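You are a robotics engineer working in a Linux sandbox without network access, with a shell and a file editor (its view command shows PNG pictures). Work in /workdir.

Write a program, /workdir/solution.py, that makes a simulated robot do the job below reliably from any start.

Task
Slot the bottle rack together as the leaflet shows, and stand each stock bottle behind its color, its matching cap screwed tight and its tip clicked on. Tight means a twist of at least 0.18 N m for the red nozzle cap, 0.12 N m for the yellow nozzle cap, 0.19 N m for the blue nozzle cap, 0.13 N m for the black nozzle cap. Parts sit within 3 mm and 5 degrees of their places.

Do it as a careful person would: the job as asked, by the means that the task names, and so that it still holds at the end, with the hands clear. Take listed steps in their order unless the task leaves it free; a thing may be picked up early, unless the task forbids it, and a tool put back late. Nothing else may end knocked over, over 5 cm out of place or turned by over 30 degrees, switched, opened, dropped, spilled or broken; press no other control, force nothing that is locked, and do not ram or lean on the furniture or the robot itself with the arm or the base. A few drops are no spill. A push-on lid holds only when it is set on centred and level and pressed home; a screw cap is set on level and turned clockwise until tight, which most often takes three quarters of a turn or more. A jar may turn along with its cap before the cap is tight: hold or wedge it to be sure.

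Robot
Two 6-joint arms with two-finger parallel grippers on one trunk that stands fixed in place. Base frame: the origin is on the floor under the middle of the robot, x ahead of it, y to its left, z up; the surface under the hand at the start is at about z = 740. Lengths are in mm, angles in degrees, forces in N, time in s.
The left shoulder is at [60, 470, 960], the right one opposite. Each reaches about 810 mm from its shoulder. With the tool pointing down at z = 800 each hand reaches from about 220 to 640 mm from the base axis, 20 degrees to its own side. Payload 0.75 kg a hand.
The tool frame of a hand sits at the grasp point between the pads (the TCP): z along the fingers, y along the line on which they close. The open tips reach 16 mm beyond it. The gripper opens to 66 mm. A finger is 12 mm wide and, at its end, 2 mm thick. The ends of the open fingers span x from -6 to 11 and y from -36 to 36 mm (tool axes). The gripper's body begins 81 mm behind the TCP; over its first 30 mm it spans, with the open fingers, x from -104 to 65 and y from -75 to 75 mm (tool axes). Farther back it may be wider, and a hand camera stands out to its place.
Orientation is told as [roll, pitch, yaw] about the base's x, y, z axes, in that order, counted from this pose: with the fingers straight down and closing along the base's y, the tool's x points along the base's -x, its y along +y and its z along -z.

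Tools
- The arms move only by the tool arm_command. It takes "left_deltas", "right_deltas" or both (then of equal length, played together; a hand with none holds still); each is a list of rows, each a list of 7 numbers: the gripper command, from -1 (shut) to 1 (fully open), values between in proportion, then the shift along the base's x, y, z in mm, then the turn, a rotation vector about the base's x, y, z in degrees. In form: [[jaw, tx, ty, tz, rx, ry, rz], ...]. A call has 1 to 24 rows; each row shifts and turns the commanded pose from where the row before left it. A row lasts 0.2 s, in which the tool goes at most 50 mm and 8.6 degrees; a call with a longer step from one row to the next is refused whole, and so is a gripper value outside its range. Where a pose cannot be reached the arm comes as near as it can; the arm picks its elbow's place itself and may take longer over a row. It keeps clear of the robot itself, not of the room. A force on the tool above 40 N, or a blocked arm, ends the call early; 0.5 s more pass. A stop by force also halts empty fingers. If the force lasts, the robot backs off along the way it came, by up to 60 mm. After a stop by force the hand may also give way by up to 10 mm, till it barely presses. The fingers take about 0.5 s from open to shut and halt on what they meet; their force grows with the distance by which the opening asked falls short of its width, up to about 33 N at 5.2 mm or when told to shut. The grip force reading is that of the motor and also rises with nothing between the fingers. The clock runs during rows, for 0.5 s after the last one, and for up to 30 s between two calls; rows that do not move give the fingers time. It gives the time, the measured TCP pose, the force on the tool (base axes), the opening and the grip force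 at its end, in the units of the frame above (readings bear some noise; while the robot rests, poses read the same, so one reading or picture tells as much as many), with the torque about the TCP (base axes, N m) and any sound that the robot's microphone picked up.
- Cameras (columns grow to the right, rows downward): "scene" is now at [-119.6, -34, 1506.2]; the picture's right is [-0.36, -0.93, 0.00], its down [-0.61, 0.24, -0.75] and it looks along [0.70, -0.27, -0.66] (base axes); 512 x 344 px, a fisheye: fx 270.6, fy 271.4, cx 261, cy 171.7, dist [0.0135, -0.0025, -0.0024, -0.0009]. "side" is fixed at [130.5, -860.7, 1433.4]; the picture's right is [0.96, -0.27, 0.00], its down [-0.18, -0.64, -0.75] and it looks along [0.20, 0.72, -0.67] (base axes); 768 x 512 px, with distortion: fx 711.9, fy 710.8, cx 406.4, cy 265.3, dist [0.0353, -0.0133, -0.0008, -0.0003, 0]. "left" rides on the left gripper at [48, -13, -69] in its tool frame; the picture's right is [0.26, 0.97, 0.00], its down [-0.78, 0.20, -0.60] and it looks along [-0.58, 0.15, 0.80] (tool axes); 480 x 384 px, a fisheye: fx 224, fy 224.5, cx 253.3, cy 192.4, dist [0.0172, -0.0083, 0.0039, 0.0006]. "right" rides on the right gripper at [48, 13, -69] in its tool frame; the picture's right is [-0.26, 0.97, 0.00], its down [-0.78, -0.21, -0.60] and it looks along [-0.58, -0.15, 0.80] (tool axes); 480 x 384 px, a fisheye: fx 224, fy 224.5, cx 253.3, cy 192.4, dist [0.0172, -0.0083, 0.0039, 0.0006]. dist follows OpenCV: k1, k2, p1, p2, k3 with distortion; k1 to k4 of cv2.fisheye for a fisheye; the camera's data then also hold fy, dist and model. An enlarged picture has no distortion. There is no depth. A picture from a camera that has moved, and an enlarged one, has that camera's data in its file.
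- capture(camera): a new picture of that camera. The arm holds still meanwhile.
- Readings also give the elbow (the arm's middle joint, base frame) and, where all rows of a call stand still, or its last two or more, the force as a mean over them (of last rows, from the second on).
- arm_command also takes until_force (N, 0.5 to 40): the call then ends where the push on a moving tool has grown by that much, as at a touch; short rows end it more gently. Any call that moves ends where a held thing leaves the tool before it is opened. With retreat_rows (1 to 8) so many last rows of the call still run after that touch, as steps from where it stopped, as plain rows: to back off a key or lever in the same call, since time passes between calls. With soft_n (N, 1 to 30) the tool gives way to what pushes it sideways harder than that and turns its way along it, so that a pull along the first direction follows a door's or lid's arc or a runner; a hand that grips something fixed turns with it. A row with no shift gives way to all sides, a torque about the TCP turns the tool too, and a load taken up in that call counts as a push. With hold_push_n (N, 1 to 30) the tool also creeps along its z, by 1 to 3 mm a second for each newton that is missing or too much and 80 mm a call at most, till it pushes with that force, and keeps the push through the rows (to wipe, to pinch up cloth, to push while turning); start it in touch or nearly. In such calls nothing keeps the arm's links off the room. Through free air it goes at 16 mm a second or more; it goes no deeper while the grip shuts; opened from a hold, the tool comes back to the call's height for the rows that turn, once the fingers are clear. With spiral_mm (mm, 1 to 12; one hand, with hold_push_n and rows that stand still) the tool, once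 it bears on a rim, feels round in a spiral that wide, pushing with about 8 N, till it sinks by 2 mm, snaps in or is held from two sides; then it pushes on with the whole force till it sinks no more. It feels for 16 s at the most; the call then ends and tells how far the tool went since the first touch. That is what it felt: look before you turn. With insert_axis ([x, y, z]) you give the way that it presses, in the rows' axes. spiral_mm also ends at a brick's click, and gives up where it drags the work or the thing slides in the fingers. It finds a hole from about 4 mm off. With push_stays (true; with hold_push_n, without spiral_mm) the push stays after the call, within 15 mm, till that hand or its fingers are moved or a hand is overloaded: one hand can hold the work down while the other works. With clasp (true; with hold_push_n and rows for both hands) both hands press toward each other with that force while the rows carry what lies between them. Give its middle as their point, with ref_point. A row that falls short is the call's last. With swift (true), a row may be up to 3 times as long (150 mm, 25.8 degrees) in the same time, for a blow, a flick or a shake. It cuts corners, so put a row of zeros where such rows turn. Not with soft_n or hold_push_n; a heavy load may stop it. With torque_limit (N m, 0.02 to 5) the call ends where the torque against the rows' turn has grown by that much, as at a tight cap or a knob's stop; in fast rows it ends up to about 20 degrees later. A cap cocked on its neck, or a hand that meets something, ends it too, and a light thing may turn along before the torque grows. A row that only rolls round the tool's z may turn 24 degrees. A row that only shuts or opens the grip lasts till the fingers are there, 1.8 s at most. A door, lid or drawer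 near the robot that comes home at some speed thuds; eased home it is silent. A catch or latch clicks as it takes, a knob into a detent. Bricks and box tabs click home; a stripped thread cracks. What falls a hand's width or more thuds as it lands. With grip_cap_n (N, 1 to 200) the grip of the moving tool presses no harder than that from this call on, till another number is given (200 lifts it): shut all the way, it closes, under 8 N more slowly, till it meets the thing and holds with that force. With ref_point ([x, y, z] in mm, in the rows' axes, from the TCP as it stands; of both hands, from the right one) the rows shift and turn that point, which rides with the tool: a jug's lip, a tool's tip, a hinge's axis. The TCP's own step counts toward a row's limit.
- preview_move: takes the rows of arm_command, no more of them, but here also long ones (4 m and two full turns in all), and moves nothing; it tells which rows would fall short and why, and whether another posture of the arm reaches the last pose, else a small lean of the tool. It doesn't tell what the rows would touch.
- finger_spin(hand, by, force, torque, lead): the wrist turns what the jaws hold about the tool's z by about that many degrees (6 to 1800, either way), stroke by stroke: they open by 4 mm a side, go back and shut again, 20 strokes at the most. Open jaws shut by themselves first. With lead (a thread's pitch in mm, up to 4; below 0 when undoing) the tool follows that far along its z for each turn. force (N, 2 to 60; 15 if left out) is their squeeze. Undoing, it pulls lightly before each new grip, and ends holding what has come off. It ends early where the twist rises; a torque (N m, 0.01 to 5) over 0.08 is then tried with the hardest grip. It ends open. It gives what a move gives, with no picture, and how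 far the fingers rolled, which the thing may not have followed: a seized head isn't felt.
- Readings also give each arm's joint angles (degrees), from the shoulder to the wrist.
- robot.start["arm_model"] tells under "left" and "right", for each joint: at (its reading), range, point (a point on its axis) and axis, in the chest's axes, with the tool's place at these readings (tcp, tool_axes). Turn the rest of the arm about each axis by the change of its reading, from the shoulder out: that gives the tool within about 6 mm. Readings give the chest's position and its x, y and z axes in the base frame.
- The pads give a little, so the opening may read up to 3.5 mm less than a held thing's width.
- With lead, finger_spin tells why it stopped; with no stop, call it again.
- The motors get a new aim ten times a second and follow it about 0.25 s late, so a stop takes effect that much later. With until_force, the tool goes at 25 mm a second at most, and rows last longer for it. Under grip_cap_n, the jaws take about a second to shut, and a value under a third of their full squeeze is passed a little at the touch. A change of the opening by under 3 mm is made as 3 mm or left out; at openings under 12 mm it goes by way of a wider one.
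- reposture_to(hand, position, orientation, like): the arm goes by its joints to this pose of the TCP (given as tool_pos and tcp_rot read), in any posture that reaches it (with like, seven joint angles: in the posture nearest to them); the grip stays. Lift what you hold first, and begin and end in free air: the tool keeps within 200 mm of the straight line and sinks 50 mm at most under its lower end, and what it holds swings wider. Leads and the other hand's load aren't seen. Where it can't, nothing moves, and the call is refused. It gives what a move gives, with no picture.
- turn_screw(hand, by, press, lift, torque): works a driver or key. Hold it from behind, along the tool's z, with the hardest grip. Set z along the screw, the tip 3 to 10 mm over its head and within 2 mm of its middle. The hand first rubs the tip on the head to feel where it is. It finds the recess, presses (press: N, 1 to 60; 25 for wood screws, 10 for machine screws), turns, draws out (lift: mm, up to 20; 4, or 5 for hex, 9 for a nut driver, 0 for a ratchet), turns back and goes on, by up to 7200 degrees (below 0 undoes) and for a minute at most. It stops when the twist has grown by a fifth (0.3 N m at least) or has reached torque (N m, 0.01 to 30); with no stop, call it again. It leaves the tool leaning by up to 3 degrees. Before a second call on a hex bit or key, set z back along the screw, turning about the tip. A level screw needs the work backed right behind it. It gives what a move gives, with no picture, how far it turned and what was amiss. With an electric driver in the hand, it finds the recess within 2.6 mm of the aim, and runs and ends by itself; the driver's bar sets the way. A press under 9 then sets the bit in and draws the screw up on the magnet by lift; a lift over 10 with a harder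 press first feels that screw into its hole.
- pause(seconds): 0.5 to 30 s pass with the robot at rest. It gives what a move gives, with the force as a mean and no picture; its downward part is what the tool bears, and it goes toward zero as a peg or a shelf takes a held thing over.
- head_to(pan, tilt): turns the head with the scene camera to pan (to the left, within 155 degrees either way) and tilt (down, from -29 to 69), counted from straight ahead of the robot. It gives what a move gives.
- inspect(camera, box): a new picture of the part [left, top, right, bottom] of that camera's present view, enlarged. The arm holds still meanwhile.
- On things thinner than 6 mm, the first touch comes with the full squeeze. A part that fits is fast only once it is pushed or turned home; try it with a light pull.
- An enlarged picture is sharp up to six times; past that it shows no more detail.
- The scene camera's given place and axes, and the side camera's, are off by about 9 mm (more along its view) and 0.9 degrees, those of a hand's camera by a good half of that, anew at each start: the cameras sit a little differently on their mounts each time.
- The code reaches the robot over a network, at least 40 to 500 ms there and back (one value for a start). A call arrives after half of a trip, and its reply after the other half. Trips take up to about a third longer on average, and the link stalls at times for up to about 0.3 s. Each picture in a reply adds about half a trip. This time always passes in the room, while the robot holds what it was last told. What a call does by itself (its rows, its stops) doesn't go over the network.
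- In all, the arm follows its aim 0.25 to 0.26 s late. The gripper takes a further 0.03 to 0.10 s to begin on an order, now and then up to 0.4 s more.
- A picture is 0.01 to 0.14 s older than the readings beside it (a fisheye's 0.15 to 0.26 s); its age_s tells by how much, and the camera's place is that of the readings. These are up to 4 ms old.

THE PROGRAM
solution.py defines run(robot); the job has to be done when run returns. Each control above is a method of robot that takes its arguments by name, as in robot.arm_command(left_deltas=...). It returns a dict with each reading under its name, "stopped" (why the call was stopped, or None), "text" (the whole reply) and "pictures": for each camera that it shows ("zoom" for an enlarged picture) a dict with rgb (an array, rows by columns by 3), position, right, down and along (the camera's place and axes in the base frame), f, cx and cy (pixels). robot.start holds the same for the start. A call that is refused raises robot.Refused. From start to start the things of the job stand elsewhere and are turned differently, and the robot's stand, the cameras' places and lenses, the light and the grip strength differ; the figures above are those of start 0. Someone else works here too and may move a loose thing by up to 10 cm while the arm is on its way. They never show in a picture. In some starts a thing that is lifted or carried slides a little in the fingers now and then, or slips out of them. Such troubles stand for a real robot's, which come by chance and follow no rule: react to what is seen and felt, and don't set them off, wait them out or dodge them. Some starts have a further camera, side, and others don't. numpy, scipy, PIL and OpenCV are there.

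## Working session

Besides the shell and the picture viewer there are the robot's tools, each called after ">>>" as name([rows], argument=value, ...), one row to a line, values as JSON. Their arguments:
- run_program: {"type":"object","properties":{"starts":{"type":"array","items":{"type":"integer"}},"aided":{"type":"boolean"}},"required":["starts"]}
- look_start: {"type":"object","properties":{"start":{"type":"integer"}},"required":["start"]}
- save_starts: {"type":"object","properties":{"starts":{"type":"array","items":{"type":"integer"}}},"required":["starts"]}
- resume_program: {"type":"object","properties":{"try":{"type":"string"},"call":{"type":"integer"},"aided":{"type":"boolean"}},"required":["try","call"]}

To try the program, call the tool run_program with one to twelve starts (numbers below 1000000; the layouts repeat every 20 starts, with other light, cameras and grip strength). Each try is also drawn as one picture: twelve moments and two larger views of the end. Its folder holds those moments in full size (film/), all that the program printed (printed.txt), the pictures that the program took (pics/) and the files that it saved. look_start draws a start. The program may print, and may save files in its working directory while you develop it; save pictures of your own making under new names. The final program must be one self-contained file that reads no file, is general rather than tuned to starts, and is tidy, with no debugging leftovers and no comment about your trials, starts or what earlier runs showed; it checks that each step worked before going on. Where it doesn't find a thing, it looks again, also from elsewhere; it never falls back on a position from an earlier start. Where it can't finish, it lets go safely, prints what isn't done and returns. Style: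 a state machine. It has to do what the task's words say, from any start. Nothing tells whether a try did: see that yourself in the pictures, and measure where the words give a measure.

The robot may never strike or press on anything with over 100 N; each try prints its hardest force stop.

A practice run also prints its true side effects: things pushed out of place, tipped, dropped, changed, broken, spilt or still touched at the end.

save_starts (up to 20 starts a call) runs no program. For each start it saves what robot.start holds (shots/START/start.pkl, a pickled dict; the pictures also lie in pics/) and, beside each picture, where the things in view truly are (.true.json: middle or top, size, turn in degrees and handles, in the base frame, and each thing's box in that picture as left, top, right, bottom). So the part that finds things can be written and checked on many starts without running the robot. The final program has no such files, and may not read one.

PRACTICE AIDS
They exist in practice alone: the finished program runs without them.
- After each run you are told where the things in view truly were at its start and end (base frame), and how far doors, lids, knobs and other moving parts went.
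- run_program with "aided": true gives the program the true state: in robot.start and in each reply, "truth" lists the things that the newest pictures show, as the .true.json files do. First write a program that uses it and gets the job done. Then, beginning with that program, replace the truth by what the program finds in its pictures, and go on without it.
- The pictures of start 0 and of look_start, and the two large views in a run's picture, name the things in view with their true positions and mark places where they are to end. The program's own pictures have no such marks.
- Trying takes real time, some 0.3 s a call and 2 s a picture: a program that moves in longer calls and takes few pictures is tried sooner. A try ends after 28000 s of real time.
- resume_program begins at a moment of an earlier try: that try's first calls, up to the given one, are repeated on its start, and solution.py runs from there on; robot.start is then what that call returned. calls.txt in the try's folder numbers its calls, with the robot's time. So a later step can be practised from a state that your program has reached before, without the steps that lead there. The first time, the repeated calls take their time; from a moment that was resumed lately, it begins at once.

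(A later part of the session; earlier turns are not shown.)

```bash
cd /workdir && cat src/h_skills.py
```

```text
# ---------------------------------------------------------------- handling

PRESS, SWAY = 3.5, 2.2
TIGHT = {"red": 0.18, "yellow": 0.12, "blue": 0.19, "black": 0.13}


class Fitting:
    """Guides the thing in an arm's hand relative to its seat on a host. Offsets are along the seat's
    axes; it tilts about the point `pivot` along the seat's x."""

    def __init__(self, scene, arm, host, seat, pivot=0.0):
        self.scene, self.arm, self.host, self.seat, self.pivot = scene, arm, host, seat, pivot

    @property
    def frame(self):
        return self.host.T @ self.seat @ pose((self.pivot, 0, 0))

    def tool(self, height, along=0.0, across=0.0, roll=0.0, pitch=0.0, yaw=0.0):
        offset = pose((along, across, height), rot_z(yaw) @ rot_y(pitch) @ rot_x(roll))
        return self.frame @ offset @ pose((-self.pivot, 0, 0)) @ inv(self.arm.grip)

    @property
    def offset(self):
        return deviation(inv(self.frame) @ self.arm.load @ pose((self.pivot, 0, 0)), np.eye(4))

    @property
    def height(self):
        return self.offset[2]

    def go(self, height, pace=5.0, touching=False, **offsets):
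        self.arm.move(self.tool(height, **offsets), pace=pace, touching=touching)
        note("  go", round(height, 1), *(f"{k[:2]}{v:.1f}" for k, v in offsets.items()), self.offset.round(1), self.arm.read("force"))  # dev

    def wriggle(self, height, **offsets):
        """Goes down to that height, rocking across the seat so that a plate does not jam in its slots."""
        levels = np.arange(self.height - 3, height + 1, -3.0)
        rocking = [self.tool(level, across=SWAY * (-1) ** k, **offsets) for k, level in enumerate(levels)]
        self.arm.move(*rocking, self.tool(height, **offsets), pace=3, touching=True)
        note("  wriggle", round(height, 1), *(f"{k[:2]}{v:.1f}" for k, v in offsets.items()), self.offset.round(1), self.arm.read("force"))  # dev

    def sway(self, high, low, **offsets):
        """Sinks slowly while going to and fro along the seat, so that a corner finds its gap before it bears on anything."""
        turns = [self.tool(level, along=4 * (-1) ** k, **offsets) for k, level in enumerate(np.linspace(high, low + 1, 6))]
        self.arm.move(self.tool(high, along=-4, **offsets), *turns, self.tool(low, **offsets), pace=3, touching=True)
        note("  sway", round(high, 1), round(low, 1), self.offset.round(1), self.arm.read("force"))  # dev

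    def work_down(self, goal, ways):
        """Goes down step by step, on to the next of the offsets whenever the thing binds. Returns whether it got there."""
        for offsets in ways:
            before = math.inf
            while goal < self.height < before - 1.5:
                before = self.height
                self.go(max(before - 6, -PRESS), 2.5, True, along=self.offset[0] / 2, **offsets)
        return self.height <= goal

    def look(self):
        self.scene.confirm(self.arm, self.host)

    def hover(self, height, within=0.5, **offsets):
        """Lines the thing up at that height, by sight."""
        for _ in range(3):
            self.go(height + 2, **offsets)
            aim = self.tool(height, **offsets)
            self.look()
            if np.linalg.norm(deviation(self.tool(height, **offsets), aim)) < 3:
                break
        self.arm.settle(self.tool(height, **offsets), within, apply(self.arm.grip, (self.pivot, 0, 0)))
        note("  hover", self.offset.round(1))  # dev

    def feel(self, level, steps):
        """Bears lightly on an edge at that level and goes through the offsets until the thing drops past it."""
        self.go(level - PRESS, 2.5, True, **steps[0])
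        for offsets in steps:
            if self.height < level - 4.2:
                return True
            self.go(min(self.height, level + 1) - PRESS, 1.0, True, **offsets)
        return self.height < level - 4.2


class Hands:
    """What the arms can do with the parts."""

    def __init__(self, link, scene):
        self.link, self.scene = link, scene
        self.left, self.right = self.arms = Arm(link, "left"), Arm(link, "right")
        self.planner = Planner(scene, *self.arms)

    @staticmethod
    def parking(arm):
        side = math.copysign(1, arm.chain.shoulder[1])
        return pose(arm.chain.shoulder + (140, 290 * side, 140), tool_rotation(40 * side))

    def park(self, arm):
        if np.linalg.norm(arm.tool()[:3, 3] - self.parking(arm)[:3, 3]) > 40:
            self.planner.travel(arm, self.parking(arm))

    def travel(self, arm, T):
        self.park(self.right if arm is self.left else self.left)
        self.planner.travel(arm, T)

    def look_down_on(self, point, distance, spins):
        """Yields an arm each time that its camera has been brought over the point."""
        for spin in spins:
            for arm in sorted(self.arms, key=lambda arm: (np.linalg.norm(point - arm.chain.shoulder) + 0.3 * np.linalg.norm(point - arm.tool()[:3, 3]))):
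                T = self.planner.vantage(arm, point, distance, spin)
                if T is not None and not arm.held:
                    arm.jaw = 1.0
                    self.travel(arm, T)
                    yield arm
                    break

    def examine(self, thing):
        """Takes a close look from above, to tell how a thing stands or lies."""
        middle, across = thing.middle, thing.T[:3, 1] * (1, 1, 0) * (not thing.round)
        aside = math.copysign(75, across @ (TABLE_MIDDLE - middle)) * across
        for arm in self.look_down_on(middle + aside, 55 + 0.8 * thing.shape.radius, (0, 70, -70)):
            view = arm.picture()
            thing.forget()
            if self.scene.spot(view, arm.camera(view), [thing], [middle], 22 + 0.2 * thing.shape.radius, 0.45, [arm.fingers()]):
                body = self.scene.look(arm, thing)[thing]
                if body.seen >= 8 and body.agreement > (0.7 if thing.kind == "tip" else 0.5):
                    return
        thing.decoys.append(middle)
        raise Lost(thing)

    def review(self, thing, arm=None):
        """Measures a thing that sits on another, from more sides if need be. Returns whether it was seen."""
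        arms = itertools.chain([arm] if arm else [], self.look_down_on(thing.middle, 75 + 0.5 * thing.shape.radius, (0, 80, -80)))
        return any(convincing(self.scene.look(arm, thing)[thing]) for arm in arms)

    def take(self, thing, plan):
        """Takes hold of the thing and lifts it free. Returns False if it lies too far off for the plan."""
        arm, planned = plan.arm, thing.T

        def tool(height):
            return shifted(thing.T @ plan.spin @ inv(plan.grip), UP * height)

        arm.jaw = jaw_for(plan.width + AROUND)
        self.travel(arm, tool(65 if thing.kind == "bottle" else 45))
        for height, shift, pace in ((16, 4, 12), (0, 1.5, 7)):
            self.scene.confirm(arm, thing, shift)
            if np.linalg.norm(deviation(thing.T, planned)) > 12:
                arm.move(shifted(arm.tool(), UP * (30 - height)), pace=12)
                return False
            thing.shunned = None if height else tool(0)[:3, 1]
            arm.move(tool(height), pace=pace)
        arm.settle(tool(0), 0.6, PAD)
        self.shut(arm, thing, plan.width)
        between = inv(arm.tool()) @ thing.T @ plan.spin
        thing.forget()
        arm.held = thing
        arm.grip = arm.first_grip = shifted(plan.grip, (apply(between @ inv(plan.grip), PAD) - PAD) * (1, 0, 1))
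        arm.move(shifted(arm.tool(), UP * (12 if thing.kind == "base" else 18)), pace=4)
        if thing.kind != "base":
            arm.move(shifted(arm.tool(), UP * 30), pace=15)
        return True

    @staticmethod
    def shut(arm, thing, width):
        arm.width = width
        arm.set_opening(0)
        note("  shut", thing.name, arm.read("opening"), arm.read("grip_force"))  # dev
        if not arm.grips:
            raise Trouble(f"the fingers did not close on the {thing.name}")

    @staticmethod
    def let_go(arm, rise):
        arm.relax()
        arm.set_opening(arm.width + APART)
        arm.held = None
        arm.move(shifted(arm.tool(), UP * 20), pace=7)
        if rise > 20:
            arm.move(shifted(arm.tool(), UP * (rise - 20)), pace=20)

    def withdraw(self, arm):
        """Backs a hand off from whatever it is at, with its load if it has one."""
        if not arm.held:
            arm.set_opening(max(arm.read("opening") + 10, 24))
        T = arm.tool()
        if T[2, 2] > -0.4 and not arm.held:
            arm.move(T @ pose((0, 0, -STAND_OFF)), pace=10)
        else:
            arm.move(arm.tool(self.planner.raised(arm, arm.q, min(T[2, 3] + 70, 960))), pace=12)

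    def set_down(self, arm, T):
        """Lowers the thing in the hand to the pose T on the table and leaves it there."""
        thing = arm.held
        arm.move(shifted(T, UP * 6) @ inv(arm.grip), pace=10)
        arm.move(shifted(T, -UP * 2) @ inv(arm.grip), pace=2.5, touching=True)
        thing.rest(levelled(arm.load, T))
        self.let_go(arm, 55)
        self.scene.confirm(arm, thing, shift=4)

    def carry_base(self, arm, way):
        arm.move(*[T @ inv(arm.grip) for T in way[1:]], pace=20)
        self.set_down(arm, shifted(way[-1], -UP * ENTRY["base"]))

    def put_aside(self, arm, places=()):
        """Puts the thing in the hand down on one of the places, or else on any free one, standing if it can."""
        thing = arm.held
        self.scene.look(arm)
        for choice in itertools.chain([places], (self.planner.free_places(thing, rest) for rest in thing.rests())):
            cost, goal = self.planner.placing(arm, thing, arm.grip, arm.width, choice)
            if cost < math.inf:
                self.travel(arm, shifted(goal, UP * 30) @ inv(arm.grip))
                return self.set_down(arm, goal)
        raise Trouble(f"there is no place to put the {thing.name} down")

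    def approach(self, arm, host, seat, height, pivot=0.0, **offsets):
        """Brings the thing in the hand over its seat, turned as suits the arm."""
        thing = arm.held
        cost, goal = self.planner.placing(arm, thing, arm.grip, arm.width, [host.T @ seat])
        if cost == math.inf:
            cost, goal = self.planner.placing(arm, thing, arm.grip, arm.width, [host.T @ seat], slack=4.0)
        if cost == math.inf:
            raise Awkward(f"the {thing.name} can't be brought to its place as it is held")
        fit = Fitting(self.scene, arm, host, inv(host.T) @ goal, pivot)
        self.travel(arm, fit.tool(height, **offsets))
        fit.look()
        return fit

    def leave_on(self, fit, seat, rise):
        fit.arm.held.mount(fit.host, seat)
        self.let_go(fit.arm, rise)

    def slot_divider(self, arm, seat):
        """Halves a divider into the wall. Its short end goes into the wall's slot; tilted, so that
        one corner of its notch hangs low, it then sways down until the notch catches the wall."""
        top, notch, tilted = 53.0, 27.3, dict(along=-6, pitch=-9)
        fit = self.approach(arm, self.scene.base, seat, top + 28, HALF_SPAN, along=-6)
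        self.enter_slots(fit, top, -6)
        for _ in range(2):
            fit.go(notch + 9, **tilted)
            fit.look()
            fit.go(notch + 3, **tilted)
            fit.go(notch - 2.5, 2.5, True, **tilted)
            level = fit.height
            if level < notch + 4:
                fit.sway(level + 2, level - 4, pitch=-9)
                if fit.height < level - 1.5 and fit.work_down(level - 9, [dict(pitch=pitch) for pitch in (-2, 2, -5, 5)]):
                    return self.press_home(fit, seat, [dict(pitch=pitch, yaw=yaw) for pitch, yaw in ((0, 0), (2, 2), (-2, -2), (0, 0))])
            fit.go(notch + 6, along=fit.offset[0], pitch=-3)
        raise Awkward("the divider's notch does not catch the wall")

    def press_home(self, fit, seat, ways):
        fit.go(fit.height - 1, 4)
        fit.look()
        fit.work_down(1.5, ways)
        self.leave_on(fit, seat, 55)

    def slot_rail(self, arm, seat):
        """Halves the rail into the dividers: its low end is slid along till the first notch catches."""
        top, notch, way = 50.0, 22.0, -math.copysign(1, inv(arm.grip)[0, 3])
        fit = self.approach(arm, self.scene.base, seat, top + 28, along=-3 * way)
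        self.enter_slots(fit, top, -3 * way)
        fit.pivot = -way * STATIONS[-1]
        for attempt in range(4):
            tilted = dict(along=-way * (2.5 + attempt % 2), pitch=-5.0 * way)
            fit.wriggle(notch + 9, **tilted)
            fit.look()
            fit.wriggle(notch + 3, **tilted)
            if self.catch_dividers(fit, notch, way, **tilted):
                return self.press_home(fit, seat, [dict(across=y) for y in (0, 2, -2, 0)])
        raise Trouble("the rail's notches do not catch the dividers")

    @staticmethod
    def enter_slots(fit, top, along):
        arm = fit.arm
        side = min((1, -1), key=lambda s: arm.strain(arm.solve(fit.tool(top, roll=6 * s))))
        for _ in range(4):
            fit.hover(top + 7, 1.0, along=along, across=1.5 * side, roll=6 * side)
            if fit.feel(top, [dict(along=along, across=side * y, roll=6 * side) for y in np.arange(1.5, -10, -1.5)]):
                return fit.go(fit.height - 1, 4, along=along)
        raise Trouble(f"the {arm.held.name} does not enter its slot")

    @staticmethod
    def catch_dividers(fit, notch, way, along, pitch):
        """The rail gives in the fingers, so its low end is swept at a set height; then it is levelled and shaken in."""
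        fit.go(notch - PRESS, 2.5, True, along=along, pitch=pitch)
        for x in (2, 5, 8):
            fit.go(notch - PRESS, 1.0, True, along=way * x, pitch=pitch)
        fit.go(notch - 9, 2.5, True, along=way * 3, pitch=0.6 * pitch)
        fit.go(notch - 9, 2.5, True, along=way * 3, pitch=0.2 * pitch)
        fit.pivot, low_end = 0.0, fit.pivot
        if fit.feel(notch - 2, [dict(along=way * x) for x in (2, 0, -3, -6, 0, 3, 6)]):
            return True
        fit.pivot = low_end
        return False

    def lower_into(self, arm, host, seat, mouth, within):
        """Lowers a round thing into or onto its host, whose mouth is that far above the seat."""
        fit = self.approach(arm, host, seat, mouth + 25)
        for bearing in (None, None, 0, 180, 60, 240, 120, 300):
            nudge = {} if bearing is None else dict(zip(("along", "across"), 2 * rot_z(bearing)[:2, 0]))
            fit.hover(mouth + 5, within, **nudge)
            fit.go(mouth - 7, 2.5, True, **nudge)
            if fit.height < mouth - 2.5:
                return fit
        raise Trouble(f"the {arm.held.name} does not go into its place")

    def stand_in(self, arm, seat):
        fit = self.lower_into(arm, self.scene.base, seat, RACK_TOP - FLOOR_TOP, 0.7)
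        fit.go(8, 8)
        fit.go(-2.5, 4, True)
        self.leave_on(fit, seat, 62)

    def set_on(self, arm, bottle, seat):
        fit = self.lower_into(arm, bottle, seat, BOTTLE_HEIGHT - LOOSE_CAP, 0.5)
        fit.go(-2.5, 5, True)
        self.leave_on(fit, seat, 45)

    def click_on(self, arm, cap, seat):
        self.link.sounds.clear()
        fit = self.lower_into(arm, cap, seat, CAP_HEIGHT - TIP_SEAT, 0.4)
        fit.go(2, 2.5)
        for force in (4, 8, 12, 16, 21, 26, 32):
            if not self.link.heard("snap", "click") and fit.height > -3.5:
                arm.send([arm.bearing(arm.solve(fit.tool(min(fit.height, 3) - 2), arm.q), force)] * 3)
                note("  press", force, fit.offset.round(1), arm.read("force"))  # dev
        if not self.link.heard("snap", "click"):
            raise Awkward(f"the {arm.held.name} does not click on")
        self.leave_on(fit, seat, 40)


class Capping:
    """The left hand's work from straight above on a cap that sits on a bottle in the rack."""

    def __init__(self, hands, cap):
        self.hands, self.scene, self.arm = hands, hands.scene, hands.left
        self.cap, self.bottle = cap, cap.host

    def over(self, height, at=None):
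        """The tool's pose that far over its grip on the cap, which may be thought at another place."""
        at = self.cap.T[:3, 3] if at is None else at
        return pose(at + UP * (FINGER_END + 1 + height), tool_rotation(heading(at - self.arm.chain.shoulder) + 130))

    def arrive(self):
        self.arm.jaw = jaw_for(32.4 + APART)
        self.hands.planner.travel(self.arm, self.over(48))
        self.scene.confirm(self.arm, self.cap, shift=4)

    def grip_cap(self):
        self.arm.move(self.over(18), pace=12)
        self.scene.confirm(self.arm, self.cap, shift=1.5)
        self.arm.move(self.over(0), pace=6)
        self.arm.settle(self.over(0), 0.6, PAD * (0, 0, 1))
        self.hands.shut(self.arm, self.cap, 32.4)

    @property
    def astray(self):
        """The way from the middle of the cell to the bottle."""
        return (self.bottle.T[:3, 3] - apply(self.scene.base.T, (CELLS[self.bottle.colour], 0, 0))) * (1, 1, 0)

    def stand_at(self, home):
        """Lowers the bottle until the tool is at `home`, and lets go."""
        arm = self.arm
        T = pose(home, arm.tool()[:3, :3])
        arm.move(shifted(T, UP * 6), pace=7)
        arm.settle(shifted(T, UP * 4), 0.6, PAD, tries=3)
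        arm.move(shifted(T, -UP * 2), pace=3, touching=True)
        self.bottle.put(shifted(self.bottle.T, -self.astray))
        self.hands.let_go(arm, 45)

    def centre(self):
        self.grip_cap()
        home = self.arm.tool()[:3, 3] - self.astray
        self.arm.move(shifted(self.arm.tool(), UP * 6), pace=3)
        self.stand_at(home)


class Screwing(Capping):
    """The left hand runs a cap down, then lifts its bottle by it, so that the right hand can hold the
    bottle from the side while the cap is turned tight."""

    def __init__(self, hands, cap):
        super().__init__(hands, cap)
        self.holder, self.clockwise = hands.right, self.arm.chain.side * np.eye(6)[5]
        self.side = hands.planner.side_grip(self.bottle, self.bottle.T[:3, 3] + UP * LIFT, heading(self.scene.base.T[:3, 1]) + 180)
        self.in_cell = self.side is not None
        self.side = self.side or hands.planner.side_grip_aloft(self.bottle)
        if self.side is None:
            raise Trouble(f"the {self.bottle.name} can't be held from the side")
        note("side", self.in_cell, self.side.place.round(), round(self.side.cost), self.side.posture.round())  # dev

    def beside(self, back, lift=0.0):
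        return shifted(self.side.tool, self.bottle.T[:3, 3] + UP * lift) @ pose((0, 0, -back))

    @property
    def twist(self):
        return abs(self.arm.read("ft_torque")[2])

    def take_places(self):
        self.holder.jaw = jaw_for(55)
        if not self.in_cell:
            self.hands.park(self.holder)
        else:
            if np.abs(self.holder.q - self.side.posture).max() > 45:
                self.hands.park(self.arm)
            self.hands.planner.travel(self.holder, self.beside(STAND_OFF, LIFT), self.side.posture)
        self.arrive()

    def run_down(self):
        """Turns stroke by stroke until the cap sinks no more. Returns the twist that the wrist's friction shows."""
        arm = self.arm
        for stroke in range(6):
            self.grip_cap()
            q, heights, twists = arm.q, [], []
            for angle in (5, 70, 140, 210, 280):
                arm.send([arm.bearing(q + angle * self.clockwise, 20)] * 2)
                heights.append(arm.tool()[2, 3])
                twists.append(self.twist)
            note("  stroke", self.cap.seat[:3, 3].round(1), (np.array(heights) - heights[0]).round(1), twists, arm.read("opening"))  # dev
            self.hands.let_go(arm, 20)
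            self.cap.seat = shifted(self.cap.seat, UP * (heights[-1] - heights[0]))
            arm.follow([arm.q + (q - arm.q) * self.clockwise ** 2] * 2)
            self.scene.confirm(arm, self.cap)
            if heights[2] - heights[-1] < 0.7 and self.cap.seat[2, 3] < TIGHT_CAP + 2.5:
                return float(np.median(twists[1:]))
        raise Trouble(f"the {self.cap.name} does not run down its thread")

    def tighten_in_cell(self, friction):
        arm, bottle = self.arm, self.bottle
        self.grip_cap()
        seat, low = bottle.seat, arm.tool()
        home = low[:3, 3] - self.astray
        try:
            arm.move(shifted(low, UP * LIFT), pace=7)
            bottle.fast = False
            bottle.put(shifted(bottle.T, (arm.tool() - low)[:3, 3]))
            self.tighten(friction)
        finally:
            bottle.seat, bottle.fast = seat, True
            self.stand_at(home)

    def tighten_aloft(self, friction):
        """Leaves the bottle hanging in the left hand."""
        arm, bottle, planner = self.arm, self.bottle, self.hands.planner
        goal = self.over(0, self.side.place + self.cap.seat[:3, 3])
        self.grip_cap()
        arm.held, arm.grip = bottle, inv(arm.tool()) @ bottle.T
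        arm.first_grip = arm.grip
        bottle.forget()
        arm.move(shifted(arm.tool(), UP * ENTRY["bottle"]), pace=7)
        planner.travel(arm, goal)
        bottle.rest(arm.load)
        try:
            planner.travel(self.holder, self.beside(STAND_OFF), self.side.posture)
            self.tighten(friction)
        finally:
            bottle.forget()

    def tighten(self, friction):
        waiting = self.beside(STAND_OFF)
        try:
            self.hold()
            self.turn_tight(friction)
        finally:
            self.arm.relax()
            self.holder.set_opening(55)
            self.holder.move(waiting, pace=10)

    def hold(self):
        for back, shift in ((35, 4), (0, 1.5)):
            self.scene.confirm(self.holder, self.bottle, shift)
            self.holder.move(self.beside(back), pace=8)
        self.holder.settle(self.beside(0), 0.8, PAD)
        self.hands.shut(self.holder, self.bottle, 46.8)

    def turn_tight(self, friction):
        arm, tight = self.arm, TIGHT[self.cap.colour]
        q, angle, twists, ample = arm.q, 0.0, [0.0], friction + 1.5 * tight + 0.05
        while angle < 200 and arm.grips:
            angle += 2.5 if twists[-1] > friction + 0.06 or angle < 5 else 5.0
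            arm.send([arm.lead(q) + angle * self.clockwise] * 2)
            twists.append(self.twist)
            note("  turn", angle, round((arm.q - q) @ self.clockwise, 1), twists[-1], round(ample, 2), self.holder.read("ft_torque")[2], arm.read("opening"))  # dev
            if twists[-1] > ample + 0.12 or np.mean(twists[-2:]) > ample or min(twists[-8:]) > friction + 1.2 * tight:
                return
        raise Trouble(f"the {self.cap.name} does not get tight")
```

```bash
cd /workdir && cat src/g_plan.py src/f_scene.py
```

```text
# ---------------------------------------------------------------- planning

PAD = vec(FINGER_MIDDLE, 0, 8)
# How far above its place a thing is first brought.
ENTRY = {"base": 12.0, "divider": 75.0, "rail": 75.0, "bottle": 68.0, "cap": 30.0, "tip": 32.0}
# Where round things are held: height, how far from the fingers' ends, width there, and a cost.
WAISTS = {"bottle": [(74, 11, 46.8, 0), (100, 5.5, 26.0, 5)], "cap": [(7.5, 5, 32.4, 0)], "tip": [(12, 6, 12.5, 0)]}
AROUND, APART, CRUISE = 18.0, 12.0, 900.0
# A bottle is lifted by its cap and held from the side; the hand on the cap sweeps drums (radius, from what height).
LIFT, SIDE_GRIP, STAND_OFF = 45.0, 52.0, 75.0
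ALOFT = [vec(x, y, 892) for x in (310, 350) for y in (20, 70, 120)]
TURNING_HAND = np.array([(34, 0), (55, 40), (69, 80), (80, 89), (116, 98)], float)
LOOSE_CAP, TIGHT_CAP, TIP_SEAT = BOTTLE_HEIGHT - 7.0, BOTTLE_HEIGHT - 12.0, 18.5
Grip = collections.namedtuple("Grip", "cost T width")
Side = collections.namedtuple("Side", "cost place tool posture")
Plan = collections.namedtuple("Plan", "cost arm grip width spin goal")


def hand_balls(T, opening):
    """The hand's balls at the tool pose T, the more generous the farther from the fingers' ends."""
    beads = hand_beads(round(opening))
    return np.c_[apply(T, beads[:, :3]), beads[:, 3] + 0.05 * (FINGER_END - beads[:, 2])]


def load_balls(T, shape):
    points = apply(T, shape.points[::max(1, len(shape.points) // 150)])
    return np.c_[points, np.zeros(len(points))]


def pinch(point, R, depth):
    """The pose, in the tool's frame, of a thing whose `point` lies between the pads, `depth` from their ends."""
    return inv(pose(point, R) @ pose((-FINGER_MIDDLE, 0, depth - FINGER_END)))


def grips(thing):
    """The ways to hold a thing."""
    if thing.round:
        leans = (0, 15, 25, 32, 40) if thing.stands else (0, 10, 20, 35, 45, 50, 55, 60, 70, 90)
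        endwise = [Grip(10 + 0.12 * abs(lean), pinch(thing.shape.middle, tool_rotation(0, 90) @ rot_z(side) @ rot_y(lean), 5), TIP_HEIGHT)
                   for side in (90, -90) for lean in (0, -20, 20, -35, 35) if thing.kind == "tip" and not thing.stands]
        return endwise + [Grip(cost + 0.12 * abs(lean) + 2 * (lean < 0), pinch((0, 0, height), tool_rotation(0, lean), depth), width)
                          for height, depth, width, cost in WAISTS[thing.kind] for lean in sorted({*leans, *(-lean for lean in leans)})]
    places = {"base": [(x, HALF_SPAN, RACK_TOP - 8, 0.06 * abs(x)) for x in (-85.5, -28.5, 28.5, 85.5)],
              "divider": [(11, 0, DIVIDER_HEIGHT - 5, 0)],
              "rail": [(x, 0, RAIL_HEIGHT - 8, 0) for x in (-26, 26)]}[thing.kind]
    return [Grip(cost + 0.4 * abs(lean), pinch(point, tool_rotation(yaw, lean), 12), 6.0)
            for *point, cost in places for yaw in (0, 180) for lean in (0, -12, 12, -24, 24)]


def spins(thing, T):
    """The turns about its own axis after which a thing at T can be taken with level jaws."""
    if not thing.round:
        return [np.eye(4)]
    if T[2, 2] > 0.99:
        return [pose(R=rot_z(angle)) for angle in range(0, 360, 15)]
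    return [pose(R=rot_z(heading(T[2, :2]) + angle)) for angle in (0, 180)]


def laid_out(x, y, yaw, local):
    """For arrays of places and headings, where the local points come to lie on the table."""
    flat = (x + 1j * y)[..., None] + np.exp(1j * np.radians(yaw))[..., None] * (np.array(local) @ (1, 1j))
    return np.stack([flat.real, flat.imag, np.full(flat.shape, TABLE_TOP)], -1)


class Planner:
    """Chooses grasps, places and paths that the arms can manage without touching anything."""

    def __init__(self, scene, left, right):
        self.scene, self.left, self.right, self.arms = scene, left, right, (left, right)

    def awkwardness(self, arm, T, rise, opening, without=(), slack=0.0):
        """A cost for coming down by `rise` to the tool pose T; `slack` eats into the safety margins."""
        q = arm.solve(T)
        cost = arm.strain(q, slack)
        if cost < math.inf:
            cost = max(cost, arm.strain(arm.solve(shifted(T, UP * rise), q), slack) / 2)
        if cost < math.inf:
            floor, gap = self.scene.clearance(hand_balls(T, opening), without)
            cost = cost + 1.5 * max(0, 6 - gap) if min(floor, gap) > 0.3 - slack / 2 else math.inf
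        return cost

    def off_the_floor(self, T, grip):
        """The grip on a thing at T, moved up until the fingers' ends are clear of what it rests on."""
        tool = T @ inv(grip)
        ends = apply(tool, [(x, 0, FINGER_END) for x in (-1, 9)])
        return inv(shifted(tool, UP * max(0, self.scene.table.floor(T[:3, 3]) + 2 - ends[:, 2].min()))) @ T

    def grasp(self, thing, goals, by=()):
        """The cheapest way for an arm to take the thing and bring it to one of the goals, or None.
        `by` are poses that the thing has to pass through."""
        best = None
        for arm, (cost, nominal, width) in itertools.product(self.arms, sorted(grips(thing), key=lambda grip: grip.cost)):
            if best is not None and cost > best.cost:
                continue
            takes = []
            for spin in spins(thing, thing.T):
                grip = self.off_the_floor(thing.T @ spin, nominal)
                tool = thing.T @ spin @ inv(grip)
                shunned = thing.shunned is not None and abs(tool[:3, 1] @ thing.shunned) > 0.8
                takes.append((math.inf if shunned else self.awkwardness(arm, tool, 45, width + AROUND), grip, spin))
            taking, grip, spin = min(takes, key=lambda item: item[0])
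            if taking < math.inf and arm.route([T @ inv(grip) for T in by], near=arm.solve(thing.T @ spin @ inv(grip))) is not None:
                placing, goal = self.placing(arm, thing, grip, width, goals)
                if cost + taking + placing < (best.cost if best else math.inf):
                    best = Plan(cost + taking + placing, arm, grip, width, spin, goal)
        return best

    def placing(self, arm, thing, grip, width, goals, slack=0.0):
        """The cost and pose of the handiest goal for a thing held with that grip."""
        choices = [goal @ spin for goal in goals for spin in spins(thing, goal)]
        return min(((self.awkwardness(arm, T @ inv(grip), ENTRY[thing.kind], width + APART, [thing], slack), T) for T in choices),
                   key=lambda item: item[0], default=(math.inf, None))

    def free_places(self, thing, rest):
        """Poses in which the thing could rest that way on bare table near the middle, with room for a hand around it."""
        table = self.scene.table
        yaws = [0] if thing.round and rest[2, 2] > 0.9 else np.arange(0, 360, 45)
        x, y, yaw = np.meshgrid(np.arange(270.0, 620, 15), np.arange(-420.0, 540, 15), yaws)
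        footprint = laid_out(x, y, yaw, load_balls(rest, thing.shape)[::6, :2])
        fits = (table.room(footprint).min(-1) > 6) & (table.before_leaflet(footprint).min(-1) > 70)
        rack = [other for other in self.scene.known if other.lineage[0] is self.scene.base]
        places = []
        for k in sorted(np.flatnonzero(fits), key=lambda k: math.dist((x.flat[k], y.flat[k]), TABLE_MIDDLE[:2])):
            T = pose((x.flat[k], y.flat[k], TABLE_TOP), rot_z(yaw.flat[k])) @ rest
            if all(np.linalg.norm(deviation(T, U)) > 44 for U in places):
                balls = load_balls(T, thing.shape)[::3]
                beside_rack = min(other.shape.gap(apply(inv(other.T), balls[:, :3])).min() for other in rack) if rack else 100
                if beside_rack > 70 and self.scene.clearance(balls, [thing])[1] > 35:
                    places.append(T)
            if len(places) == 10:
                break
        return places

    def stopovers(self, thing, rest, goal):
        """The free places from which the thing, resting that way, can be taken to the goal: the best, and all."""
        own, shunned, thing.shunned, found = thing.own, thing.shunned, None, []
        for thing.own in self.free_places(thing, rest):
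            plan = self.grasp(thing, [goal])
            found += [(plan.cost, thing.own)] if plan else []
        thing.own, thing.shunned = own, shunned
        return [T for cost, T in found if cost < min(cost for cost, _ in found) + 8], [T for _, T in found]

    def side_grip(self, bottle, place, bearing):
        """The handiest way for the right hand to hold the bottle, lifted to that place, from the side and under
        the left hand; or None. The tool's pose is told from the bottle's foot."""
        arm, options = self.right, []
        lifted = [thing for thing in self.scene.known if bottle in thing.lineage]
        for lean, askew in itertools.product((79, 83, 87), range(-16, 17, 4)):
            tool = pose(place) @ inv(pinch((0, 0, SIDE_GRIP), tool_rotation(bearing + askew, lean), 6))
            waiting = tool @ pose((0, 0, -STAND_OFF))
            balls = np.vstack([hand_balls(tool, 55), hand_balls(waiting, 55)])
            beside, above = np.linalg.norm(balls[:, :2] - place[:2], axis=1), balls[:, 2] - place[2] - TIGHT_CAP
            apart = (box_gap(np.dstack([beside - TURNING_HAND[:, :1], TURNING_HAND[:, 1:] - above])) - balls[:, 3]).min()
            gap = min(apart, *self.scene.clearance(balls, lifted))
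            for bend in (1, -1) if gap > -1 else ():
                like = bend * np.eye(6)[4]
                strain = max(arm.strain(arm.solve(U, like)) for U in (tool, waiting))
                cost = strain + 8 * (bend * arm.q[4] < 0) + 0.3 * abs(askew) + 2 * max(0, 12 - gap)
                if cost < math.inf:
                    options.append(Side(cost, place, shifted(tool, -place), arm.solve(waiting, like)))
        return min(options, key=lambda side: side.cost, default=None)

    def side_grip_aloft(self, bottle):
        """The same in free air over the table's middle, for a cell that the right hand can't get behind."""
        sides = [self.side_grip(bottle, place, heading(place - self.right.chain.shoulder)) for place in ALOFT]
        return min(filter(None, sides), key=lambda side: side.cost, default=None)

    def gap_at(self, arm, q):
        T = arm.tool(q)
        balls = hand_balls(T, max(arm.read("opening"), (arm.jaw + 1) * FULL_OPENING / 2))
        if arm.held:
            balls = np.vstack([balls, load_balls(T @ arm.grip, arm.held.shape)])
        theirs = hand_balls((self.left if arm is self.right else self.right).tool(), FULL_OPENING)
        apart = np.linalg.norm(balls[:, None, :3] - theirs[:, :3], axis=2) - balls[:, 3:] - theirs[:, 3]
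        return min(apart.min(), *self.scene.clearance(balls))

    def raised(self, arm, q, height):
        """Joint angles with the tool lifted to that height, drawn toward the shoulder if need be."""
        T = arm.tool(q)
        if T[2, 3] > height - 5:
            return q
        inward = unit((arm.chain.shoulder - T[:3, 3]) * (1, 1, 0))
        for pull in range(0, 200, 15):
            higher = arm.solve(shifted(T, UP * (height - T[2, 3]) + pull * inward), q)
            if arm.strain(higher) < math.inf:
                return higher
        return q - (0, math.degrees((height - T[2, 3]) / 500), 0, 0, 0, 0)

    def travel(self, arm, T, like=None):
        """Takes the tool to T by the joints, as high over the things as it has to."""
        start, end = arm.q, arm.solve(T, like)
        if end is None:
            raise Trouble(f"the {arm.name} arm can't reach {T[:3, 3].round()}")
        needed = min(22.0, self.gap_at(arm, start) - 1.5, self.gap_at(arm, end) - 1.5)
        low = min(arm.tool()[2, 3], T[2, 3])
        if not arm.held and np.linalg.norm((arm.tool() - T)[:2, 3]) > 120:
            low = max(low, CRUISE)
        ways = []
        for height in low + np.arange(0, 330, 30):
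            corners = [start, self.raised(arm, start, height), self.raised(arm, end, height), end]
            ways.append((min(self.least_gap(arm, a, b) for a, b in zip(corners, corners[1:])), corners))
            if ways[-1][0] > needed:
                break
        gap, corners = max(ways, key=lambda way: way[0])
        if gap < min(needed, 3):
            raise Trouble(f"the {arm.name} arm finds no free way to {T[:3, 3].round()}")
        arm.follow([q for before, q in zip(corners, corners[1:]) if np.abs(q - before).max() > 0.01 for _ in range(2)] or [end])
        if np.abs(arm.q - end).max() > 15:
            note("  astray", arm.q.round(), end.round())  # dev
            arm.repost(T, end)

    def least_gap(self, arm, first, last):
        length = np.abs((last - first) * (10, 10, 8, 4, 4, 2.5)).max()
        return min((self.gap_at(arm, first + (last - first) * way / length) for way in np.arange(20, length, 20)), default=math.inf)

    def vantage(self, arm, point, distance, spin=0.0, lean=0.0, toward=0.0):
        """A free tool pose from which the hand's camera looks down on the point, or None."""
        bearing = heading(point - arm.chain.shoulder)
        for further, reach in itertools.product((0, 40), (0, 15, -15, 30)):
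            R = rot_z(bearing) @ rot_y(-reach) @ rot_z(toward) @ rot_y(-lean) @ rot_z(spin - toward) @ DOWN
            T = pose(point - 30 * R[:, 0] - (distance + further) * R[:, 2], R)
            if arm.strain(arm.solve(T)) < 20 and min(self.scene.clearance(hand_balls(T, FULL_OPENING))) > 25:
                return T
        return None

    def rack_costs(self, x, y, yaw):
        """How badly the rack would stand at these places: the left arm has to reach straight down on all of it
        from the rail's side, the right one has to reach its cells from above and behind, and it needs bare table."""
        def beyond(reach, points, arm):
            return np.maximum(0, np.linalg.norm((points - arm.chain.shoulder)[..., :2], axis=-1) - reach)

        table, left, right = self.scene.table, self.left, self.right
        cells, wrists, waiting = (laid_out(x, y, yaw, [(at, behind) for at in CELLS.values()]) for behind in (0, 197, 197 + STAND_OFF))
        stations = laid_out(x, y, yaw, [(at, 0) for at in STATIONS])
        room = table.room(laid_out(x, y, yaw, list(itertools.product(np.linspace(-132, 132, 7), (-48, 0, 48))))).min(-1)
        ahead = np.minimum(table.before_leaflet(stations).min(-1), table.before_leaflet(wrists).min(-1))
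        outward = np.degrees(np.arctan2(y - left.chain.shoulder[1], x - left.chain.shoulder[0]))
        from_above = 0.3 * beyond(600, cells, right).max(-1) + 1.5 * np.minimum(beyond(700, cells, right), 30).max(-1)
        from_behind = 3.0 * beyond(535, wrists, right) + 1.5 * np.maximum(0, PLATFORM_FRONT + 10 - waiting[..., 0])
        return (from_above + np.minimum(from_behind, 30).sum(-1)
                + 1.0 * beyond(550, stations, left).max(-1) + 6.0 * beyond(550, cells, left).max(-1) + 0.4 * np.abs(wrap(yaw + 90 - outward))
                + 2.0 * np.maximum(0, 14 - room) + 1000 * (room < 1) + 1.0 * np.maximum(0, 95 - ahead))

    def rack_places(self):
        """Poses for the rack's base with their costs, best first."""
        x, y, yaw = np.meshgrid(np.arange(260.0, 640, 10), np.arange(-120.0, 320, 10), np.arange(0.0, 360, 7.5))
        costs = self.rack_costs(x, y, yaw)
        places = []
        for k in np.argsort(costs, axis=None)[:3000]:
            T = pose((x.flat[k], y.flat[k], TABLE_TOP), rot_z(yaw.flat[k]))
            if all(np.linalg.norm(deviation(T, U) * (1, 1, 1, 2, 2, 2)) > 28 for _, U in places):
                places.append((costs.flat[k], T))
            if len(places) == 16:
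                break
        return places

    def sweep(self, start, end):
        """Poses by which the base, lifted a little, gets from start to end clear of the other things; or None."""
        base = self.scene.base
        turning = wrap(heading(end[:3, 0]) - heading(start[:3, 0]))
        middle = (start[:3, 3] + end[:3, 3]) / 2
        riders = [thing for thing in self.scene.known if base in thing.lineage]
        for detour in [(0, 0)] + [(r * math.cos(a), r * math.sin(a)) for r in (30, 60) for a in np.arange(8) * math.pi / 4]:
            poses = [pose(start[:3, 3] * (1 - s) ** 2 + (middle + 2 * vec(*detour, 0)) * 2 * s * (1 - s) + end[:3, 3] * s ** 2 + UP * ENTRY["base"],
                          rot_z(turning * s) @ start[:3, :3]) for s in np.linspace(0, 1, 13)]
            gaps = [self.scene.clearance(load_balls(T, BASE), riders)[1] for T in poses]
            if min(gaps) > min(15, gaps[0] - 2, gaps[-1] - 2):
                return poses
        return None


HEAD_SPAN = (170, -560), (780, 760)
PLATFORM_FRONT, PLATFORM_TOP, SHOULDERS, SHOULDER_RADIUS = 172.0, 848.0, vec(60, 470), 70.0
GRIP_SPREAD, SLID_SPREAD = vec(1.0, 0.3, 1.0, 0.5, 1.5, 0.5), vec(4, 0.4, 5, 1, 10, 1)
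SEAT_SPREAD = {"divider": vec(1, 1, 3, 1.5, 1.5, 1), "rail": vec(1, 1, 3, 1.5, 1.5, 1), "bottle": vec(1.5, 1.5, 0.7, 0.7, 0.7, 0.1),
               "cap": vec(0.7, 0.7, 3, 3, 3, 0.1), "tip": vec(0.5, 0.5, 3, 3, 3, 0.1)}
FAST_SPREAD = vec(0.4, 0.4, 0.6, 0.7, 0.7, 0.1)
# Below what agreement a thing may have slid in the fingers; the rail is seen too edgewise to tell.
SLIDE_SUSPECTED = {"rail": 0.0, "tip": 1.1}
Fit = collections.namedtuple("Fit", "camera bodies free slid")


def convincing(body):
    return body.seen >= 12 and body.agreement > 0.5


def refuted(body):
    return body.seen >= 25 and body.agreement < 0.3


def sagged(grip, shape):
    """The grip after the thing has slid down a little and swung its weight toward the fingers' line."""
    return nudged(grip, vec(0, 0, 5, 0, -np.clip(apply(grip, shape.middle)[0] - PAD[0], -7, 7), 0), PAD)


class Scene:
    """The parts of the job and the table that they stand on."""

    def __init__(self):
        self.base, self.rail = Thing("base", None, BASE), Thing("rail", None, RAIL)
        self.dividers = [Thing("divider", None, DIVIDER) for _ in STATIONS]
        self.bottles, self.caps, self.tips = ({colour: Thing(kind, colour, shapes[colour]) for colour in COLORS}
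                                              for kind, shapes in (("bottle", BOTTLE), ("cap", CAP), ("tip", TIP)))
        self.things = [self.base, *self.dividers, self.rail, *self.bottles.values(), *self.caps.values(), *self.tips.values()]
        self.table = None

    @property
    def known(self):
        return [thing for thing in self.things if thing.known]

    def bodies(self, apart=()):
        """A body for each thing that can move by itself or is listed, with what it carries."""
        units = [thing for thing in self.known if thing.host is None or thing.kind == "bottle" or thing in apart]
        return {thing: Body(thing.parts(units), thing.T) for thing in units}

    def clearance(self, balls, without=()):
        """The least gap from the balls to the table, and that to everything else."""
        centres, radii = balls[:, :3], balls[:, 3]
        platform = box_gap((centres[:, ::2] - (PLATFORM_FRONT, PLATFORM_TOP))[None])
        shoulder = np.hypot(centres[:, 0] - SHOULDERS[0], np.abs(centres[:, 1]) - SHOULDERS[1]) - SHOULDER_RADIUS
        gap = (np.minimum.reduce([self.table.before_leaflet(centres), platform, shoulder]) - radii).min()
        for thing in self.known:
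            if thing not in without:
                near = np.linalg.norm(centres - thing.middle, axis=1) - radii < thing.shape.radius + min(gap, 40)
                if near.any():
                    gap = min(gap, (thing.shape.gap(apply(inv(thing.T), centres[near])) - radii[near]).min())
        return (centres[:, 2] - radii - self.table.floor(centres)).min(), gap

    def spot(self, view, camera, things, centres, reach, least, others=(), rests=slice(None)):
        """Looks in one view for things of one shape around the centres; those found come to rest there."""
        first = things[0]
        spots = spots_around(np.mean(centres, 0), np.ptp(centres, axis=0)[:2] / 2 + reach, first)
        if np.isscalar(reach):
            spots = spots[np.linalg.norm(spots[:, None] - np.array(centres)[:, :2], axis=2).min(1) < reach]
        spots = np.c_[spots, np.full(len(spots), TABLE_TOP if first.kind == "base" else MAT_TOP)]
        if self.table is not None and first.kind != "base":
            spots[:, 2] = self.table.floor(spots)
            spots = spots[self.table.before_leaflet(spots) > 0]
        for decoy in first.decoys:
            spots = spots[np.linalg.norm(spots[:, :2] - decoy[:2], axis=1) > 20]
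        found = find(view, camera, first, spots, [*self.bodies().values(), *others], first.rests()[rests], len(things))
        note("spot", first.name, [(round(v, 2), T[:3, 3].round().tolist(), round(T[2, 2])) for v, T in found])  # dev
        for thing, (verdict, T) in zip(things, found):
            if verdict > least:
                thing.rest(T)
        return all(thing.known for thing in things)

    def look(self, arm, *targets, shift=2.5):
        """Measures the targets, what carries them and the thing in the hand, all as the hand sees them.
        Returns the fitted body of each."""
        view = arm.picture()
        expected, tool = arm.camera(view), arm.tool()
        chain = list(dict.fromkeys(thing for target in targets for thing in target.lineage))
        for thing in self.known:
            thing.calm()
        doubt = self.joint_doubt(chain, shift)

        def attempt(starts, wander=False, slide=False, sag=False):
            units = self.bodies(chain)
            free, joint = [units.pop(thing) for thing in chain], doubt
            for body, T in zip(free, starts):
                body.T, body.spread = T, np.ones(6)
            groups = [(range(len(chain)), covariance(footing_spread(8, 4)))] if wander else []
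            if arm.held:
                grip = sagged(arm.first_grip, arm.held.shape) if sag else arm.first_grip
                free.append(Body(arm.held.parts(), tool @ grip, np.ones(6), rides=True))
                lever = tool[:3, :3] @ (grip[:3, 3] - PAD)
                joint = block_diag(doubt, covariance(SLID_SPREAD if slide else GRIP_SPREAD * (1 + sag), tool[:3, :3], lever))
                groups += [([len(chain)], joint[-6:, -6:])] if slide else []
            bodies = free + [body for thing, body in units.items() if in_sight(view, expected, thing.T, thing.shape, 450)] + [arm.fingers()]
            for group, spread in groups:
                pivot = bodies[group[0]].T[:3, 3]
                step, _ = search(view, expected, patches(view, expected, bodies, group), pivot, spread)
                for k in group:
                    bodies[k].T = nudged(bodies[k].T, step, pivot)
            camera, _ = refine([view], expected, bodies, joint, (10, 6, 4, 2.5))
            return Fit(camera, bodies, free, slide or sag)

        starts = [[thing.T for thing in chain]] + [[T] for thing in chain if len(chain) == 1 for T in thing.lookalikes()]
        best = max(map(attempt, starts), key=lambda fit: matched(fit.free))
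        fits = [best]  # dev
        if any(body.agreement < 0.7 for body in best.free[:len(chain)]):
            wider = [attempt(start, wander=True) for start in starts]
            fits += wider  # dev
            best = max([best] + wider, key=lambda fit: matched(fit.free) + 8 * (fit is best))
        if arm.held and best.free[-1].agreement < SLIDE_SUSPECTED.get(arm.held.kind, 0.9):
            start = [expected @ inv(best.camera) @ body.T for body in best.free[:len(chain)]]
            slid = max(attempt(start, slide=True), attempt(start, sag=True), key=lambda fit: matched(fit.free[-1:]))
            fits += [slid]  # dev
            if slid.free[-1].agreement > best.free[-1].agreement + 0.06 and matched(slid.free[-1:]) > matched(best.free[-1:]):
                best = slid
        seen(self, arm, view, best, expected, chain, fits)  # dev
        found = dict(zip(chain + [arm.held], best.free))
        for thing in chain:
            if any(convincing(found[other]) for other in chain if thing in other.lineage):
                thing.put(expected @ inv(best.camera) @ found[thing].T)
        if arm.held and convincing(found[arm.held]):
            arm.grip = arm.eye() @ inv(best.camera) @ found[arm.held].T
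            arm.first_grip = arm.grip if best.slid else arm.first_grip
        compare(self, arm, chain)  # dev
        return found

    @staticmethod
    def joint_doubt(chain, shift):
        """The covariance of the camera and of things that move along with what carries them."""
        spreads = [covariance(footing_spread(shift, shift / 2) if thing.host is None else
                              FAST_SPREAD if thing.fast and thing.kind != "bottle" else SEAT_SPREAD[thing.kind]) for thing in chain]
        links = np.eye(6 * len(chain))
        for (i, thing), (j, host) in itertools.product(enumerate(chain), repeat=2):
            if host in thing.lineage[:-1]:
                links[6 * i:6 * i + 6, 6 * j:6 * j + 6] = np.eye(6)
                links[6 * i:6 * i + 3, 6 * j + 3:6 * j + 6] = np.radians(np.cross(np.eye(3), thing.T[:3, 3] - host.T[:3, 3])).T
        return block_diag(2 * CAMERA_SLACK, links @ block_diag(*spreads) @ links.T) if chain else 2 * CAMERA_SLACK

    def confirm(self, arm, target, shift=2.5):
        """Measures the target, or at least what carries it; raises Lost where the picture tells otherwise."""
        found = self.look(arm, target, shift=shift)
        for thing in target.lineage:
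            above = [found[other] for other in target.lineage if thing in other.lineage]
            if not any(map(convincing, above)) and (thing.host is None or refuted(found[thing])):
                raise Lost(thing)
```

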